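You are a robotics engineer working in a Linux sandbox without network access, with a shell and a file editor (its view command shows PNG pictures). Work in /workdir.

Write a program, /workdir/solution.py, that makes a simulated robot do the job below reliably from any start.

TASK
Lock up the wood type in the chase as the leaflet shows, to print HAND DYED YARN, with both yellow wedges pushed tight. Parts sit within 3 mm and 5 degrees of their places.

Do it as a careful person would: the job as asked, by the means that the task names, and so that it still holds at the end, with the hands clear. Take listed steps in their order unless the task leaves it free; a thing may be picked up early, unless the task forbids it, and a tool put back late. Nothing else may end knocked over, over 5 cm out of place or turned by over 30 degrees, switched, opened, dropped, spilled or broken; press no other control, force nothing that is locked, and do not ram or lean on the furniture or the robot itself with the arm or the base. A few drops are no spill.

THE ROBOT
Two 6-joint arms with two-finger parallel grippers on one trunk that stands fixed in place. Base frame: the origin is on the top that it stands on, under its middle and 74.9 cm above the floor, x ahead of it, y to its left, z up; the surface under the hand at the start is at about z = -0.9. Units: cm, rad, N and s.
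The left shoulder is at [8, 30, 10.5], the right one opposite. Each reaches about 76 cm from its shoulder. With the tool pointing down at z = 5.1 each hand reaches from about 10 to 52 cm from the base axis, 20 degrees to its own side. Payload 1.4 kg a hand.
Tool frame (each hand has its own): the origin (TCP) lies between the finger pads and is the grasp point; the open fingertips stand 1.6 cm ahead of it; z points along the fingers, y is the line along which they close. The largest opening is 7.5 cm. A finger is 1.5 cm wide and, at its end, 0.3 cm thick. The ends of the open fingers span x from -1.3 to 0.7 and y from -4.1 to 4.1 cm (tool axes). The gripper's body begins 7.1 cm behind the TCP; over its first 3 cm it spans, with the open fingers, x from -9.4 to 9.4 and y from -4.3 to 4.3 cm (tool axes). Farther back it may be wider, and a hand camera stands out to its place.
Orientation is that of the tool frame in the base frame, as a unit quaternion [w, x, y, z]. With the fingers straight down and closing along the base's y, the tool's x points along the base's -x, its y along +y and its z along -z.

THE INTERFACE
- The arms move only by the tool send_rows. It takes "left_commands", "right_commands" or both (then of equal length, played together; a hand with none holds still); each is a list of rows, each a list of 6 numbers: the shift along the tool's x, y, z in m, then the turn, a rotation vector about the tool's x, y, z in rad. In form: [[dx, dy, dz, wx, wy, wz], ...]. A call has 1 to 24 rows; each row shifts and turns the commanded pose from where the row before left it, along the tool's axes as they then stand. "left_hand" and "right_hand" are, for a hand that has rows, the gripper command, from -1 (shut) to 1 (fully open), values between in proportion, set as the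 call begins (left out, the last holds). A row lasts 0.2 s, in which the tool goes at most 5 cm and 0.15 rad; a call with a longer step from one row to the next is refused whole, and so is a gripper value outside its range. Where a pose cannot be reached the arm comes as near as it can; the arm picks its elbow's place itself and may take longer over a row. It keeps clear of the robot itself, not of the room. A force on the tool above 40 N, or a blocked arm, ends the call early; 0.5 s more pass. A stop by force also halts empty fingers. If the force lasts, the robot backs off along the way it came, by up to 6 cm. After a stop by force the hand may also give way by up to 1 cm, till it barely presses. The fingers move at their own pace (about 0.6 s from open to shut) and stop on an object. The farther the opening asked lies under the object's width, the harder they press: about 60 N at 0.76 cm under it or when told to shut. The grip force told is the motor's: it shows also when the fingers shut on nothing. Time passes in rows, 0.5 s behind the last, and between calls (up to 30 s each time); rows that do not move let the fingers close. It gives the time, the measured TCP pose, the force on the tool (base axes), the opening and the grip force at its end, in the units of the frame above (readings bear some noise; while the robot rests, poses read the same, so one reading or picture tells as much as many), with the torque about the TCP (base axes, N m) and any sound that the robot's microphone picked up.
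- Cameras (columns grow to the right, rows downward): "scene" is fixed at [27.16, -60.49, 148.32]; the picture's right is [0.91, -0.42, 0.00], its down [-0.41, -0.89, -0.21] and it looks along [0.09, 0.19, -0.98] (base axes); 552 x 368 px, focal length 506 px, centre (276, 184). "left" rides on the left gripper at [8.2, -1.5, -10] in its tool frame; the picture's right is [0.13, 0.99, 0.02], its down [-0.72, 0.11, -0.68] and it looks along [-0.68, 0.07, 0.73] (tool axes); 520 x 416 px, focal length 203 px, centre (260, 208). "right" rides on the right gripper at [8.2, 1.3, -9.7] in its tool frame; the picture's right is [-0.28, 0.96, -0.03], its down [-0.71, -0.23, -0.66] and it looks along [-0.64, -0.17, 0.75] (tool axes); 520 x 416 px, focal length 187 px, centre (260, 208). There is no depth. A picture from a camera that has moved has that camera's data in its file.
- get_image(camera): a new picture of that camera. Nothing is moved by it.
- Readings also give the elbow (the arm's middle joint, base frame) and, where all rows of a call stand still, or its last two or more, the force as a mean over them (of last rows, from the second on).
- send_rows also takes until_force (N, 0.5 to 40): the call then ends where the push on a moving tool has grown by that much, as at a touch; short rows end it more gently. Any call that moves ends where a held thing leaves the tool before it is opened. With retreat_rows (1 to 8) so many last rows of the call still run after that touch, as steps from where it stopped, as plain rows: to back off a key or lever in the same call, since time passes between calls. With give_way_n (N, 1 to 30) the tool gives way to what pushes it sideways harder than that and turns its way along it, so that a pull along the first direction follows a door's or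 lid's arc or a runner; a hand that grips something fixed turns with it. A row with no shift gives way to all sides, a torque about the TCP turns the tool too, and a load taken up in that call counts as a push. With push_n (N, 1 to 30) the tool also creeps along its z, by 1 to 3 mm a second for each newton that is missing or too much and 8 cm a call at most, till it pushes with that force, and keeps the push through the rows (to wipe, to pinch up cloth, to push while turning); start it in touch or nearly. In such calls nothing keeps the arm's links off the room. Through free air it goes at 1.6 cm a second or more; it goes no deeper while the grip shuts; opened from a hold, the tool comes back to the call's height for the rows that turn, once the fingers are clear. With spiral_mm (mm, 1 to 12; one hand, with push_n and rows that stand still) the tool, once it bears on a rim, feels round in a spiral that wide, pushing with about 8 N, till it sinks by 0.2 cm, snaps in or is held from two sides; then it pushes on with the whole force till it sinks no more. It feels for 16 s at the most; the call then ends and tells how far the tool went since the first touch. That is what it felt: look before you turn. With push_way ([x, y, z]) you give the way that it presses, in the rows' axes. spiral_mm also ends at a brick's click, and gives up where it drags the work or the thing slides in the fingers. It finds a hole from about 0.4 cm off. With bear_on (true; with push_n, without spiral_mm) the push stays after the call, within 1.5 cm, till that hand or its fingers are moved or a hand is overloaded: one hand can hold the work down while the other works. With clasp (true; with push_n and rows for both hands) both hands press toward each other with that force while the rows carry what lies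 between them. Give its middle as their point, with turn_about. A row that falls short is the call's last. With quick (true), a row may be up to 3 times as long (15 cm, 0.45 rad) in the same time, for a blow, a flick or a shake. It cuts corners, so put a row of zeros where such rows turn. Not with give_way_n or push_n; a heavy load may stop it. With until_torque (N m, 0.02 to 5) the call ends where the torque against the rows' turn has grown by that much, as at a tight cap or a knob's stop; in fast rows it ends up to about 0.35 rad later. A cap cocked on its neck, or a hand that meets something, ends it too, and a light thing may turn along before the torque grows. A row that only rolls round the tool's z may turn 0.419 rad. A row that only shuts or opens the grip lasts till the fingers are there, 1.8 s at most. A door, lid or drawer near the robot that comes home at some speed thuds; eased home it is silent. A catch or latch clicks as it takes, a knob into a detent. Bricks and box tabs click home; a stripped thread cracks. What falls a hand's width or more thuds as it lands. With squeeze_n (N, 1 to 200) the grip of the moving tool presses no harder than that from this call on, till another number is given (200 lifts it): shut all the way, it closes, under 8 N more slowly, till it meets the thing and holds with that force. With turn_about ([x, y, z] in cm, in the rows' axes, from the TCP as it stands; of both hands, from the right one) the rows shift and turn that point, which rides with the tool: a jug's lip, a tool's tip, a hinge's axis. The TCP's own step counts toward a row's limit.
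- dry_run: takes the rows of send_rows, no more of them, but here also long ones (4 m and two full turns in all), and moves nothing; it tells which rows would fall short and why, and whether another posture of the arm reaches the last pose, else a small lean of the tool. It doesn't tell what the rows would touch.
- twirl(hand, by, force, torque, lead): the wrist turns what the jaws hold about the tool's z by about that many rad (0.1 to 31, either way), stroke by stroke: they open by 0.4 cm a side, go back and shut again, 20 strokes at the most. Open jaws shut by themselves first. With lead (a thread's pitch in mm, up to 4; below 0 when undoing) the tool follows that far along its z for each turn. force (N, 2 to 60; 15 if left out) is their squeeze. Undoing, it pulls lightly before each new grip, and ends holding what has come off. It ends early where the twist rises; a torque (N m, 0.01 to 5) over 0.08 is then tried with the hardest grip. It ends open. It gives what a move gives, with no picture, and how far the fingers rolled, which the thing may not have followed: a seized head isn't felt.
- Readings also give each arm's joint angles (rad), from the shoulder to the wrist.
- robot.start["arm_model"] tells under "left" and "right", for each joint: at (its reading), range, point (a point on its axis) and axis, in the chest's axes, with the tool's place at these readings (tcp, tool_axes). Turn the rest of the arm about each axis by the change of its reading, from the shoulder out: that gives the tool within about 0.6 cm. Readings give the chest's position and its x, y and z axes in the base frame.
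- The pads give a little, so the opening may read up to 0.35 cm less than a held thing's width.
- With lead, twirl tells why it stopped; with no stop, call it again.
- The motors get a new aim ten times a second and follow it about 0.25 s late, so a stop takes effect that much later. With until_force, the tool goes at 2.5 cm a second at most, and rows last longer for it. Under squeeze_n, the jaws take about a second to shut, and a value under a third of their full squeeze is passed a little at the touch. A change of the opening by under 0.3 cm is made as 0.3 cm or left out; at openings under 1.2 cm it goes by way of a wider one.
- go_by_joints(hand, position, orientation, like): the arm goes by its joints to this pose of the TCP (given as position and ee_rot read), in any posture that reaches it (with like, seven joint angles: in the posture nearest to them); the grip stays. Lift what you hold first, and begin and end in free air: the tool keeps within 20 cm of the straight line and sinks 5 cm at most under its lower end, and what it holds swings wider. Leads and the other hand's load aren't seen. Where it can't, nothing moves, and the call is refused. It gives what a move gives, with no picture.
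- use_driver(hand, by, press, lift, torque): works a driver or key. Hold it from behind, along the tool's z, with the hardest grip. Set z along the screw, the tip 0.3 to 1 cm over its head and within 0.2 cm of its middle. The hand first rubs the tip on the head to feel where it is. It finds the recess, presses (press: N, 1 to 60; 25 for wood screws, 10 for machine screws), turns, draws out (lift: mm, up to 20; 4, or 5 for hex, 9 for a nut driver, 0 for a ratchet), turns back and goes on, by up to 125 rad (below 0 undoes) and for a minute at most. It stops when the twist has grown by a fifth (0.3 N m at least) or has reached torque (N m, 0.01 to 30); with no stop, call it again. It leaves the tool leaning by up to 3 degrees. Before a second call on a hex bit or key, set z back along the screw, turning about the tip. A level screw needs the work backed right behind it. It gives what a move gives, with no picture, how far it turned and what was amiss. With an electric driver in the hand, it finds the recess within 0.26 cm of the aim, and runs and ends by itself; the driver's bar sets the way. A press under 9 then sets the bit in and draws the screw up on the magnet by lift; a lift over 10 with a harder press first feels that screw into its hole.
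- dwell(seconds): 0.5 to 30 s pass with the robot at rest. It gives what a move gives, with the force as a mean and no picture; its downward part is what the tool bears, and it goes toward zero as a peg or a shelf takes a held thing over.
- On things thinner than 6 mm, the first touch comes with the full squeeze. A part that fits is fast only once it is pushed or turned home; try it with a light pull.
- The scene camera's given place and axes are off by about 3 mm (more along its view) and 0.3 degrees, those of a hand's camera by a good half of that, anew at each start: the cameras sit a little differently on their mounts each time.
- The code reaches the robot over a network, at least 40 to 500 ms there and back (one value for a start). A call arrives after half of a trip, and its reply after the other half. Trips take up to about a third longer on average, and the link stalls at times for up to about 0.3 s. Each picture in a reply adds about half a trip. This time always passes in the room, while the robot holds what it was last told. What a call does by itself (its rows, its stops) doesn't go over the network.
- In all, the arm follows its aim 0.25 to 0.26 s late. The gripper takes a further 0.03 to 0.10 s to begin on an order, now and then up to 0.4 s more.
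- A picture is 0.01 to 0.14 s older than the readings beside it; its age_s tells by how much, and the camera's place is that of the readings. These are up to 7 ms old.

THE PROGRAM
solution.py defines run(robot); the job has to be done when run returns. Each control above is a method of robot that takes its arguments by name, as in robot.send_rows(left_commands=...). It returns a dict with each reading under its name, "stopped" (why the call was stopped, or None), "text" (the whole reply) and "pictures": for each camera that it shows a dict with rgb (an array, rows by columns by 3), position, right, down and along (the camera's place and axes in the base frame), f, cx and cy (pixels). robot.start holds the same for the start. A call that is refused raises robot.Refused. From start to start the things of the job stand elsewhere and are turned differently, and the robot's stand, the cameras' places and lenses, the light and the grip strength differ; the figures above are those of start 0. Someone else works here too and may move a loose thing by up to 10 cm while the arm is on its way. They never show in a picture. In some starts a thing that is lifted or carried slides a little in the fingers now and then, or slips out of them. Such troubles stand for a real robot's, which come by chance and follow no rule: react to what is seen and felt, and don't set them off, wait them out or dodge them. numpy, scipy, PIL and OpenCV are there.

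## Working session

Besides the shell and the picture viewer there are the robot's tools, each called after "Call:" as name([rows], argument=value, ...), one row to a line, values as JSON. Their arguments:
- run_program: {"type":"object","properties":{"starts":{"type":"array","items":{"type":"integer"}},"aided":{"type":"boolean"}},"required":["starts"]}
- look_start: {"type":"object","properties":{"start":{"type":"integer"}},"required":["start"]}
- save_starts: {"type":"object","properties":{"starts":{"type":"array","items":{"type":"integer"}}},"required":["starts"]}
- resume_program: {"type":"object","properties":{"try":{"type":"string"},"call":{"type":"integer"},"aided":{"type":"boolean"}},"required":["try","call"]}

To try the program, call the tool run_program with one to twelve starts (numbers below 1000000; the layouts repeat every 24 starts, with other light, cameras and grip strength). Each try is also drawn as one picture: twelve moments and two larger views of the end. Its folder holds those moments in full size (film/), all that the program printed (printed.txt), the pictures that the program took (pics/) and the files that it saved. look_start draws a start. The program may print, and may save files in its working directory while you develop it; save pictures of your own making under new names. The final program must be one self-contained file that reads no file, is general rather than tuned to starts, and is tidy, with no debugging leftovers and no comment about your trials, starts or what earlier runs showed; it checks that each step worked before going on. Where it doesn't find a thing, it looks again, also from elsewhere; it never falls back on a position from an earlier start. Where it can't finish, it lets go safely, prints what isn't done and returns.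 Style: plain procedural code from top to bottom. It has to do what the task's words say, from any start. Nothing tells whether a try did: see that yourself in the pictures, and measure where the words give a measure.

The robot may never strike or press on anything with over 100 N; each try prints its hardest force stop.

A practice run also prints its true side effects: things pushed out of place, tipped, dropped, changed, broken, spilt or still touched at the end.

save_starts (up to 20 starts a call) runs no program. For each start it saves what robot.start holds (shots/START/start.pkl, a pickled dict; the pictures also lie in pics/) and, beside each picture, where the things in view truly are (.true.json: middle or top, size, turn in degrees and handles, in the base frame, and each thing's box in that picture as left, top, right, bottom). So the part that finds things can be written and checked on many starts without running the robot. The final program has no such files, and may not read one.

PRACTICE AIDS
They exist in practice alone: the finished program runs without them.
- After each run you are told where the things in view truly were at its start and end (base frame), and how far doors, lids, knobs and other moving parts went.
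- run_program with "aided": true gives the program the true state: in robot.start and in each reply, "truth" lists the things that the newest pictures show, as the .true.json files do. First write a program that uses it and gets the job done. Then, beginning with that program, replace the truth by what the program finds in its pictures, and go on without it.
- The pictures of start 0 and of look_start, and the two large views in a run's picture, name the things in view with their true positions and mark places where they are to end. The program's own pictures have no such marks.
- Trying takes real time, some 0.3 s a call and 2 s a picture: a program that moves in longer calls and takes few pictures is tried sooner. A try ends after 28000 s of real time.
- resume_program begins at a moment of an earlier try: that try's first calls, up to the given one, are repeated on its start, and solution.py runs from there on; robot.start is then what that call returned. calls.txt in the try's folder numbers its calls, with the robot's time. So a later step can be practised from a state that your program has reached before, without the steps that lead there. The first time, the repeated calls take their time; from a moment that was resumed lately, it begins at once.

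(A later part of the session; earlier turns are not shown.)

```bash
cd /workdir && ls src dev && wc -l src/* && cat src/p1*.py src/p2*.py
```

```text
dev:
ba.py
build.py
c1.py
c2.py
c3.py
c4.py
c5.py
c6.py
d1.py
e1.py
e2.py
e3.py
e4.py
ed.py
end.py
err.py
fit0.py
fits.pkl
grips.py
h.py
hold.py
k0.py
k1.py
leaf.py
lib0.py
m_dry.py
m_survey.py
mv.py
s1.py
s1.sh
s2.py
short.py
show.py
slide.py
t1.py
t2.py
t3.py
t4.py
t5.py
t6.py
tail.py
tr.py
u.py
x1.py
x2.py

src:
p1_geometry.py
p2_parts.py
p3_state.py
p4_sight.py
p5_track.py
p6_motion.py
p7_survey.py
p8_carry.py
p9_forme.py
  110 src/p1_geometry.py
  113 src/p2_parts.py
  140 src/p3_state.py
  139 src/p4_sight.py
  188 src/p5_track.py
  281 src/p6_motion.py
  385 src/p7_survey.py
  301 src/p8_carry.py
  245 src/p9_forme.py
 1902 total
"""Locks up wood type in a chase, to print HAND DYED YARN.

The hand cameras find the parts. One Kalman filter keeps the parts' places together with the errors of the
arms, so that every picture also calibrates the arm that took it. Each part is set down a little off its place,
pushed home with the fingertips and checked by sight, in the leaflet's order.

Units are cm, rad and N. A frame is a 4 x 4 matrix, a spot is (x, y, yaw).
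"""
from itertools import islice
from types import SimpleNamespace as Record

import cv2
import numpy as np
from scipy.spatial.distance import cdist
from scipy.spatial.transform import Rotation

job = Record()


class Trouble(Exception):
    """A step has not worked."""


# ---------------------------------------------------------------- geometry

def shift(x, y=0.0, z=0.0):
    x, y, z = np.broadcast_arrays(x, y, z)
    frame = np.zeros(x.shape + (4, 4)) + np.eye(4)
    frame[..., 0, 3], frame[..., 1, 3], frame[..., 2, 3] = x, y, z
    return frame


def spin(axis, angle):
    """Turns about x, y or z (axis 0, 1 or 2)."""
    i, j = (axis + 1) % 3, (axis + 2) % 3
    frame = np.zeros(np.shape(angle) + (4, 4)) + np.eye(4)
    frame[..., i, i] = frame[..., j, j] = np.cos(angle)
    frame[..., j, i] = np.sin(angle)
    frame[..., i, j] = -frame[..., j, i]
    return frame


def scaled(factor):
    frame = np.multiply.outer(factor, np.eye(4))
    frame[..., 3, 3] = 1
    return frame


def nudged(v):
    """The frame given by x, y, yaw, z and two tilts."""
    return shift(v[..., 0], v[..., 1], v[..., 3]) @ spin(2, v[..., 2]) @ spin(0, v[..., 4]) @ spin(1, v[..., 5])


def at_spot(spot):
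    spot = np.asarray(spot, float)
    return shift(spot[..., 0], spot[..., 1]) @ spin(2, spot[..., 2])


def spot_of(frame):
    return np.stack([frame[..., 0, 3], frame[..., 1, 3], np.arctan2(frame[..., 1, 0], frame[..., 0, 0])], -1)


def inverse(frame):
    return np.linalg.inv(frame)


def apply(frame, points):
    return points @ np.swapaxes(frame[..., :3, :3], -1, -2) + frame[..., None, :3, 3]


def wrap(angle, period=2 * np.pi):
    return (angle + period / 2) % period - period / 2


def length(vectors):
    return np.sqrt(np.einsum("...i,...i", vectors, vectors))


def unit(vectors):
    return vectors / (length(vectors)[..., None] + 1e-9)


def lattice(*axes):
    return np.stack(np.meshgrid(*axes, indexing="ij"), -1).reshape(-1, len(axes)).astype(float)


def spread(reach, step):
    count = int(np.ceil(reach / step))
    return np.arange(-count, count + 1) * step


def rectangle(width, height):
    return np.array([[-1, -1], [1, -1], [1, 1], [-1, 1]]) * [width / 2, height / 2]


def outward(outline):
    """The normals of the sides of an anticlockwise outline."""
    return unit(np.roll(outline, -1, 0) - outline)[:, ::-1] * [1, -1]


def prism(outline, low, high):
    """A convex solid as its planes (a, b, c, d); a x + b y + c z + d is the distance outside."""
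    normals = outward(outline)
    sides = np.c_[normals, np.zeros(len(outline)), -(normals * outline).sum(1)]
    return np.vstack([sides, [0, 0, 1, -high], [0, 0, -1, low]])


def distance_to(planes, points):
    beyond = points @ planes[:, :3].T + planes[:, 3]
    return length(np.maximum(beyond, 0)) + np.minimum(beyond.max(-1), 0)


# ---------------------------------------------------------------- the parts, at nominal size

LETTER_WIDTH = dict(A=3.56, D=3.37, E=2.97, H=3.315, N=3.215, R=2.92, Y=3.77, S=2.95, O=3.55)
LETTER_LENGTH, LETTER_TOP, STICK_TOP, WALL_TOP, FLOOR = 4.19, 2.31, 1.78, 1.7, 0.52
STRIP_WIDTH = 1.256
OUTSIDE, INSIDE = np.array([20.40, 21.98]), np.array([17.07, 18.63])
HALF_TAPER = np.arctan(1 / 12)
LEAFLET_WIDTH, LEAFLET_HEIGHT, LEAFLET_LEAN = 42.0, 29.7, 0.54

# The mirrored glyphs as seen from above: x, y pairs in 0.1 mm, first the outline, then the hole.
GLYPHS = dict(
    A=[[-159, -197, -68, -197, -56, -146, 56, -146, 68, -197, 159, -197, 53, 197, -53, 197],
       [-29, -57, 29, -57, 0, 75]],
    D=[[154, 197, 154, -197, -16, -197, -82, -174, -130, -119, -154, -40, -154, 40, -130, 119, -82, 174, -16, 197],
       [47, 100, 47, -100, -12, -95, -40, -57, -47, 0, -40, 57, -12, 95]],
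    E=[[-134, 197, 134, 197, 134, -197, -134, -197, -134, -103, 35, -103, 35, -44, -104, -44, -104, 48, 35, 48,
        35, 105, -134, 105]],
    H=[[-151, 197, -50, 197, -50, 51, 50, 51, 50, 197, 151, 197, 151, -197, 50, -197, 50, -51, -50, -51, -50, -197,
        -151, -197]],
    N=[[-146, 197, -60, 197, -60, 16, 61, 197, 146, 197, 146, -197, 60, -197, 60, -16, -61, -197, -146, -197]],
    R=[[132, 197, 132, -197, 47, -197, 47, -62, 20, -62, -38, -197, -132, -197, -69, -34, -112, 14, -127, 76,
        -114, 140, -78, 181, -29, 197], [-31, 101, 42, 101, 42, 37, -31, 37]],
    Y=[[-169, 197, -64, 197, 0, 82, 64, 197, 169, 197, 51, -35, 51, -197, -51, -197, -51, -35]],
    S=[[-133, 61, -125, 123, -82, 173, -7, 197, 66, 184, 117, 139, 133, 72, 115, 8, 61, -37, -13, -62, -35, -98,
        28, -117, 47, -62, 127, -59, 118, -133, 73, -179, -5, -197, -79, -173, -123, -116, -127, -35, -89, 23,
        38, 82, 39, 108, -13, 112, -48, 64]],
    O=[[163, 0, 141, 99, 82, 171, 0, 197, -82, 171, -141, 99, -163, 0, -141, -99, -82, -171, 0, -197, 82, -171,
        141, -99], [58, 0, 41, 69, 0, 98, -41, 69, -58, 0, -41, -69, 0, -98, 41, -69]])


def edge_points(outline, step, z_facing, z_away, dark, doubt, hole=False):
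    """Points along an outline that show as an edge. A row holds x, y, the outward normal, the edge's height
    where that side faces the camera and where it faces away (NaN: unseen), how surely the inside is darker,
    and how far off it may show."""
    outline = np.array(outline, float).reshape(-1, 2)
    if (cv2.contourArea(outline.astype(np.float32), True) < 0) != hole:
        outline = outline[::-1]
    rows = []
    for a, b, normal in zip(outline, np.roll(outline, -1, 0), outward(outline)):
        count = max(round(length(b - a) / step), 1 if dark else 4)
        rows += [[*(a + (b - a) * t), *normal, z_facing, z_away, dark, doubt] for t in (np.arange(count) + 0.7) / (count + 0.4)]
    return np.array(rows)


def wire_frame(outline, top):
    """Points on the twelve edges of a block: for each its place, the edge's direction and the two faces' normals."""
    low, high, sides = (np.c_[xy, np.full(4, z)] for xy, z in ((outline, 0), (outline, top), (outward(outline), 0)))
    rows = []
    for i, j in zip(range(4), (1, 2, 3, 0)):
        for a, b, face in ((low[i], low[j], [0, 0, -1]), (high[i], high[j], [0, 0, 1]), (low[j], high[j], sides[j])):
            count = round(1.7 * length(b - a) ** 0.6)
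            rows += [[a + (b - a) * t, unit(b - a), sides[i], face] for t in (np.arange(count) + 0.6) / (count + 0.2)]
    return np.array(rows)


def block_shape(outline, top, period=2 * np.pi):
    outline = np.array(outline, float)
    step = 1.0 if outline.max() > 4 else 0.4
    edges = np.vstack([edge_points(outline, step, 0, top, 0, 0.1), edge_points(outline, 2 * step, top, np.nan, 0, 0.15)])
    solid, face = prism(outline, 0, top), lattice(spread(8, step / 2), spread(3, step / 2), [top / 2])
    face = face[distance_to(solid, face) < -0.2] * [1, 1, 1.94]
    return Record(outline=outline, top=top, period=period, edges=edges, solids=[solid], face=face,
                  wires=wire_frame(outline, top))


def letter_shape(letter):
    shape = block_shape(rectangle(LETTER_WIDTH[letter], LETTER_LENGTH), LETTER_TOP,
                        np.pi if letter in "HNOS" else 2 * np.pi)
    shape.edges = np.vstack([edge_points(np.array(line) / 100, 0.35, 2.15, LETTER_TOP, 0.2, 0.05, hole=i > 0)
                             for i, line in enumerate(GLYPHS[letter])])
    shape.wires = wire_frame(shape.outline, 2.2)
    return shape


def chase_shape():
    shape = block_shape(rectangle(*OUTSIDE), WALL_TOP)
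    shape.edges = np.vstack([edge_points(shape.outline, 0.7, np.nan, WALL_TOP, 0.7, 0.1),
                             edge_points(shape.outline, 0.9, 0.4, np.nan, 0.7, 0.25),
                             edge_points(rectangle(6.8, 1.26) + [0, 10.17], 0.4, 1.78, 1.78, 0.7, 0.15, hole=True)])
    wall, middle = (OUTSIDE - INSIDE) / 2, (OUTSIDE + INSIDE) / 4
    shape.solids = [prism(shape.outline, 0, FLOOR)]
    for side in (1, -1):
        shape.solids += [prism(rectangle(wall[0], OUTSIDE[1]) + [side * middle[0], 0], 0, WALL_TOP),
                         prism(rectangle(OUTSIDE[0], wall[1]) + [0, side * middle[1]], 0, WALL_TOP)]
    return shape


SHAPES = {letter: letter_shape(letter) for letter in GLYPHS}
SHAPES["chase"] = chase_shape()
SHAPES["strip"] = block_shape(rectangle(13.41, STRIP_WIDTH), STICK_TOP, np.pi)
SHAPES["dark taper"] = block_shape([[-7.475, -1.553], [7.475, -1.553], [7.475, -0.94], [-7.475, 1.553]], STICK_TOP)
SHAPES["red taper"] = block_shape([[-6.68, -1.475], [6.68, 0.752], [6.68, 1.475], [-6.68, 1.475]], STICK_TOP)
SHAPES["wedge"] = block_shape([[-2.15, -1.04], [2.15, -0.68], [2.15, 0.68], [-2.15, 1.04]], 2.08)
SHAPES["block on its face"] = block_shape(rectangle(3.3, LETTER_LENGTH), LETTER_TOP, np.pi)
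SHAPES["block on its side"] = block_shape(rectangle(2.2, LETTER_LENGTH), 3.3, np.pi)
SHAPES["block on its end"] = block_shape(rectangle(3.3, 2.2), LETTER_LENGTH, np.pi)

# On the chase's dark floor only the top of the dark taper shows.
SHAPES_IN_CHASE = {**SHAPES, "dark taper": block_shape(SHAPES["dark taper"].outline, STICK_TOP)}
SHAPES_IN_CHASE["dark taper"].edges = edge_points(SHAPES["dark taper"].outline, 0.7, STICK_TOP, STICK_TOP, 0, 0.1)

# Bounds on a part's logarithmic colour: red, red - green, green - blue, and red and red - blue against the table's.
TINTS = {"strip": [[-0.55, 0.12, 0.15, -0.12, -9], [9, 0.42, 0.7, 9, 9]],
         "dark": [[-9, 0.17, 0.05, -9, -9], [9, 0.5, 0.45, -0.3, 9]],
         "red": [[-0.9, 0.42, -9, -9, 0], [9, 9, 0.7, 9, 9]],
         "wedge": [[-0.55, -9, 0.5, 0, 0.12], [9, 0.35, 9, 9, 9]],
         "block": [[-0.7, 0.15, 0.3, -0.25, 0.15], [9, 0.5, 9, 9, 9]]}
LINES = ["DNAH", "DEYD", "NRAY"]  # the words, mirrored as type is
NEEDED = [*"".join(LINES), "strip", "strip", "dark taper", "red taper", "wedge", "wedge"]
FAMILIES = [list(GLYPHS), ["strip", "dark taper", "red taper"],
            ["wedge", "block on its face", "block on its side", "block on its end"]]
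```

```bash
cd /workdir && cat src/p3*.py src/p4*.py
```

```text
# ---------------------------------------------------------------- the arms' kinematics

DOWN = spin(1, np.pi)
FLANGE = DOWN @ shift(4.4, 0, 16.63)


def links(arm, q):
    """The frames of upper arm, forearm, wrist and tool at the joint angles q."""
    upper = arm.base @ spin(2, q[..., 0]) @ shift(2) @ spin(1, q[..., 1])
    fore = upper @ shift(0, 0, 26.4) @ spin(1, q[..., 2] - np.pi / 2)
    wrist = fore @ shift(24.5, 0, 6) @ spin(1, q[..., 3] - np.pi / 2) @ shift(0, 0, -7.4)
    return upper, fore, wrist, wrist @ spin(0, q[..., 4]) @ spin(2, q[..., 5]) @ FLANGE


def solve_joints(arm, tool):
    """The joint angles for tool frames; NaN beyond reach."""
    pivot = inverse(arm.base) @ tool @ inverse(FLANGE)
    yaw = np.arctan2(pivot[..., 1, 3], pivot[..., 0, 3])
    m = spin(2, -yaw) @ pivot
    pitch = np.arctan2(m[..., 0, 2], m[..., 2, 2])
    out, up = m[..., 0, 3] - 2 + 7.4 * np.sin(pitch), m[..., 2, 3] + 7.4 * np.cos(pitch)
    span, a, b = np.hypot(out, up), 26.4, np.hypot(24.5, 6)
    with np.errstate(invalid="ignore"):
        shoulder = np.arctan2(out, up) - np.arccos((a * a + span * span - b * b) / (2 * a * span))
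        elbow = np.pi - np.arccos((a * a + b * b - span * span) / (2 * a * b)) + np.arctan2(6, 24.5)
    return np.stack([yaw, shoulder, elbow, pitch - shoulder - elbow + np.pi,
                     -np.arcsin(np.clip(m[..., 1, 2], -1, 1)), np.arctan2(m[..., 1, 0], m[..., 1, 1])], -1)


# ---------------------------------------------------------------- what is known: the filter's state

LEVEL, SIZE = 0, 1
WOBBLE = np.radians([0.12, 0.18, 0.18, 0.3, 0.2, 0.2])


def new_states(values, doubts):
    first = len(job.x)
    job.x = np.append(job.x, values)
    job.cov = np.pad(job.cov, (0, len(values)))
    slot = np.arange(first, len(job.x))
    job.cov[slot, slot] = np.square(doubts)
    return slot


def new_errors(doubts):
    return new_states(np.zeros(len(doubts)), doubts)


def joint_readings(arm, reply):
    q = reply[arm.name + "_joint angles"]
    return np.array([-arm.side * q[0], q[1], q[3], q[4], arm.side * (q[5] - np.pi / 2), arm.side * q[6]])


def given_frame(picture):
    frame = shift(*picture["position"])
    frame[:3, :3] = np.transpose([picture["right"], picture["down"], picture["along"]])
    return frame


def new_arm(name, side, start):
    arm = Record(name=name, side=side, base=shift(6, 30 * side, 10.48), held=None, bias=np.zeros(6),
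                 adrift=False, at_work=False)
    arm.q = arm.aim = arm.parked = joint_readings(arm, start)
    arm.gap = start[name + "_finger_gap"]
    arm.mount = inverse(links(arm, arm.q)[3]) @ given_frame(start["pictures"][name])
    arm.offset = new_errors(np.radians([0.5, 0.6, 0.6, 2.5, 2, 2]))
    arm.sag = new_errors(np.radians([0.1, 0.4, 0.6, 0.5, 0.4, 0.1]))
    arm.wobble = new_errors(WOBBLE)
    arm.stand = new_errors([0.7, 0.7, 0, 0.4, 0.01, 0.01])
    arm.bracket = new_errors([0.22, 0.22, 0.005, 0.25, 0.005, 0.005])
    return arm


def joint_errors(arm, q, x):
    fore = np.sin(q[..., 1] + q[..., 2] - 0.24) - 1
    load = np.stack([q[..., 0], np.sin(q[..., 1]) - 0.5 + fore, fore, np.sin(q[..., 1:4].sum(-1)), q[..., 4],
                     q[..., 5]], -1)
    return x[..., arm.offset] + x[..., arm.wobble] + x[..., arm.sag] * load


def stand_error(arm, x):
    return arm.base @ nudged(x[..., arm.stand]) @ inverse(arm.base)


def true_links(arm, q, x):
    stand = stand_error(arm, x)
    return [stand @ frame for frame in links(arm, q + joint_errors(arm, q, x))]


def tool_frame(arm, x=None):
    return true_links(arm, arm.q, job.x if x is None else x)[3]


def joints_for(arm, tool):
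    """The joint readings at which the tool truly has the given frames."""
    q = solve_joints(arm, inverse(stand_error(arm, job.x)) @ tool)
    return q - joint_errors(arm, q, job.x)


def new_thing(kind, spot, doubt, score=0.0):
    """A thing's states are x, y, yaw, its height over the table and two tilts."""
    thing = Record(kind=kind, shape=SHAPES[kind], holder=None, grip=None, score=score, misses=0, seen=-1)
    thing.slot = new_states([*spot, 0, 0, 0], [doubt, doubt, 0.15, 0, 0, 0])
    job.things.append(thing)
    return thing


def reset_doubt(thing, doubts):
    job.cov[thing.slot] = job.cov[:, thing.slot] = 0
    job.cov[thing.slot, thing.slot] = np.square(doubts)


def loosen(thing, distance, angle):
    job.cov[thing.slot[:3], thing.slot[:3]] += np.square([distance, distance, angle])


def forget(thing):
    reset_doubt(thing, np.zeros(6))
    job.things = [other for other in job.things if other is not thing]


def thing_frame(thing, x=None):
    x = job.x if x is None else x
    support = tool_frame(thing.holder, x) @ thing.grip if thing.holder else shift(0, 0, x[..., LEVEL])
    return support @ nudged(x[..., thing.slot])


def shape_frame(thing, x=None):
    """Like thing_frame, but from nominal to true size."""
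    return thing_frame(thing, x) @ scaled((job.x if x is None else x)[..., SIZE])


def table_frame():
    return shift(0, 0, job.x[LEVEL]) @ scaled(job.x[SIZE])


def solids_of(thing):
    return np.array(thing.shape.solids) @ inverse(shape_frame(thing)) * job.x[SIZE]


# ---------------------------------------------------------------- pictures

GRAIN = 5  # pixels per cm of a picture that is flattened onto a level plane
BRIGHTNESS = np.float32([0.86, 0.37, -0.55])  # blue counts against it, which cancels white glare
CONTRAST = np.float32(2 * np.eye(3) - 2 / 3 + 1 / 9)  # weighs changes of hue above changes of light


def camera_frame(view, x=None):
    """Where a view was taken from: fixed once the filter has learnt from it."""
    x = job.x if x is None else x
    if view.frame is not None:
        return view.frame
    return tool_frame(view.arm, x) @ view.arm.mount @ nudged(x[..., view.arm.bracket])


def pixels(view, to_camera, points):
    ahead = apply(to_camera, points)
    return view.centre + view.f * ahead[..., :2] / np.maximum(ahead[..., 2:], 0.01)


def sample(image, uv):
    flat = np.clip(uv.reshape(-1, 2), -9, 9999).astype(np.float32)
    rows = np.pad(flat, ((0, -len(flat) % 1024), (0, 0))).reshape(-1, 1024, 2)
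    values = cv2.remap(image, rows, None, cv2.INTER_LINEAR).reshape(-1, image.shape[2])
    return values[:len(flat)].reshape(uv.shape[:-1] + (image.shape[2],))


def gripper_mask(view, size):
    """1 where a hand's picture is free of its own gripper."""
    free = np.ones(size, np.uint8)
    tip = [[0.6, 0, 1.6], [-0.6, 0, 1.6], [0.6, 0.3, 1.6], [0.7, 0, -5.3], [0.7, 2.0, -5.3], [-5, 0, -5.6]]
    root = [[-2.6, 0, -1.6], [-9.6, 0, -5.6], [0.7, 0, -5.3], [0.7, 2.0, -5.3], [-2, 2.0, -7.2], [-9.6, 2.0, -7.2]]
    pieces = [lattice([-9.6, -0.5], [-4.6, 4.6], [-6.8, -9]), lattice([-7, -1.4], [-3, 3], [-9, -13])]
    pieces += [(np.array(piece) + [0, view.gap / 2, 0]) * [1, side, 1] for piece in (tip, root) for side in (1, -1)]
    to_camera = inverse(view.arm.mount @ nudged(job.x[view.arm.bracket]))
    for piece in pieces:
        corners = np.clip(pixels(view, to_camera, piece), -9999, 9999).astype(np.int32)
        cv2.fillConvexPoly(free, cv2.convexHull(corners), 0)
    return cv2.erode(free, np.ones((7, 7)))


def new_view(picture, arm):
    """A picture made ready: the logarithms of its colours and, as a fourth channel, where it shows the room."""
    view = Record(arm=arm, f=picture["f"], rgb=picture["rgb"], centre=np.array([picture["cx"], picture["cy"]]) - 0.5)
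    view.frame, view.q, view.gap = (None, arm.q, arm.gap) if arm else (given_frame(picture), None, None)
    colours = np.log(cv2.GaussianBlur(view.rgb.astype(np.float32) / 255, (0, 0), 0.7) + np.float32(0.12))
    free = np.ones(colours.shape[:2]) if arm is None else gripper_mask(view, colours.shape[:2])
    view.image = np.dstack([colours, free]).astype(np.float32)
    return view


def edge_field(image):
    """Two vectors a pixel: the way of rising brightness, and the way of any change of colour as a doubled angle."""
    dx, dy = (cv2.Scharr(image[..., :3], -1, *order, scale=1 / 32) for order in ((1, 0), (0, 1)))
    rise = np.dstack([dx @ BRIGHTNESS, dy @ BRIGHTNESS])
    xx, xy, yy = (np.einsum("ijk,ijk->ij", cv2.transform(a, CONTRAST), b) for a, b in ((dx, dx), (dx, dy), (dy, dy)))
    steep, strong = (0.5 * (e + cv2.dilate(e, np.ones((3, 3))))[..., None] for e in (length(rise) ** 2, xx + yy))
    return np.dstack([rise / np.sqrt(steep + 0.04 ** 2), np.dstack([xx - yy, 2 * xy]) / (strong + 0.025 ** 2)])


def flatten(view, frame, top, reach):
    """The view as from straight above, on the plane at height top of a frame, and the edges in it."""
    half = np.ceil(np.broadcast_to(reach, 2) * GRAIN).astype(int)
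    to_camera = inverse(camera_frame(view)) @ frame
    lens = np.array([[view.f, 0, view.centre[0]], [0, view.f, view.centre[1]], [0, 0, 1]])
    plane = to_camera @ shift(*(-half / GRAIN), top) @ scaled(0.5 / GRAIN)
    image = cv2.pyrDown(cv2.warpPerspective(view.image, lens @ plane[:3, [0, 1, 3]], tuple(4 * half + 1),
                                            flags=cv2.INTER_LINEAR | cv2.WARP_INVERSE_MAP))
    rows, columns = np.ogrid[:image.shape[0], :image.shape[1]]
    ahead = 2 * plane[2, 0] * columns + 2 * plane[2, 1] * rows + plane[2, 3] > 1
    free = cv2.erode(((image[..., 3] > 0.995) & ahead).astype(np.float32), np.ones((3, 3)))
    field = edge_field(image) * free[..., None]
    return Record(image=image, field=field, free=free[..., None], half=half, top=top, frame=frame,
                  eye=inverse(to_camera)[:3, 3])


def match_scores(flat, shape, spots, shown=True):
    """How well the shape's edges agree with the picture at each spot, from -1 to 1, and the share in view."""
    edges = shape.edges
    turn, origin = np.exp(1j * spots[:, 2:]), spots[:, :1] + 1j * spots[:, 1:2]
    normals, eye = turn * (edges[:, 2] + 1j * edges[:, 3]), complex(*flat.eye[:2])
    rays = origin + turn * (edges[:, 0] + 1j * edges[:, 1]) - eye
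    heights = np.where((rays * normals.conj()).real < 0, edges[:, 4], edges[:, 5])
    exists = ~np.isnan(heights)
    onto = eye + rays * (flat.eye[2] - flat.top) / (flat.eye[2] - np.nan_to_num(heights))
    uv = np.stack([onto.real, onto.imag], -1) * GRAIN + flat.half
    field, doubled = sample(flat.field, uv), normals ** 2
    rises = field[..., 0] * normals.real + field[..., 1] * normals.imag
    changes = field[..., 2] * doubled.real + field[..., 3] * doubled.imag
    agree = edges[:, 6] * rises + (1 - edges[:, 6]) * np.maximum(changes, -0.3)
    weight = exists * shown / exists.sum(1, keepdims=True)
    share = (weight * sample(flat.free, uv)[..., 0]).sum(1)
    return (weight * agree).sum(1) / (0.85 * share + 0.15), share


def best_match(flat, shape, spots, shown=True):
    """The best of the spots, refined: spot, score and share in view."""
    step = np.array([0.2, 0.2, 0.25 / length(shape.outline).max()])
    for shrink in (1, 0.7, 0.5, 0.3, 0):
        scores, shares = match_scores(flat, shape, spots, shown)
        best = scores.argmax()
        found = spots[best], scores[best], shares[best]
        spots = spots[best] + lattice(*[[-1, 0, 1]] * 3) * step * shrink
    return found


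def wire_scores(view, field, wires, frames):
    """For a block in each of the frames, however it is turned: the sum of its visible edge points' agreement with
    the view's edge field (whose third channel tells where it counts), and their number."""
    to_camera = (inverse(camera_frame(view)) @ frames).astype(np.float32)
    points, ways, first, second = np.moveaxis(wires.astype(np.float32) @ np.swapaxes(to_camera[:, None, :3, :3], -1, -2), 2, 0)
    points = points + to_camera[:, None, :3, 3]
    facing = [np.einsum("ijk,ijk->ij", points, normals) < 0 for normals in (first, second)]
    flat = points[..., :2] / np.maximum(points[..., 2:], 0.01)
    du, dv = np.moveaxis(unit(ways[..., :2] - flat * ways[..., 2:]), -1, 0)
    values = sample(field, view.centre + view.f * flat)
    weights = ((facing[0] | facing[1]) - 0.4 * (facing[0] & facing[1])) * values[..., 2]
    agree = values[..., 0] * (dv * dv - du * du) - values[..., 1] * 2 * du * dv
    return (weights * np.maximum(agree, -0.2)).sum(1), weights.sum(1)


def wire_field(view, blur):
    return cv2.GaussianBlur(np.dstack([edge_field(view.image)[..., 2:], view.image[..., 3]]), (0, 0), blur)


def spots_around(shape, spot, distance, angle):
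    return spot + lattice(spread(distance, 0.33), spread(distance, 0.33), spread(angle, 0.45 / length(shape.outline).max()))


def unhidden(view, points, but=None):
    """Which points are seen past the fixtures and the things, but for one."""
    planes = np.concatenate([job.fixtures] + [solids_of(thing) for thing in job.things if thing is not but])
    start = planes[..., :3] @ points.T + planes[..., 3:] + 0.05
    rate = planes[..., :3] @ (camera_frame(view)[:3, 3] - points).T + 1e-9
    enter = np.where(rate < 0, -start / rate, 0.004).max(1)
    leave = np.where(rate > 0, -start / rate, 1).min(1)
    return ~(enter < leave).any(0)
```

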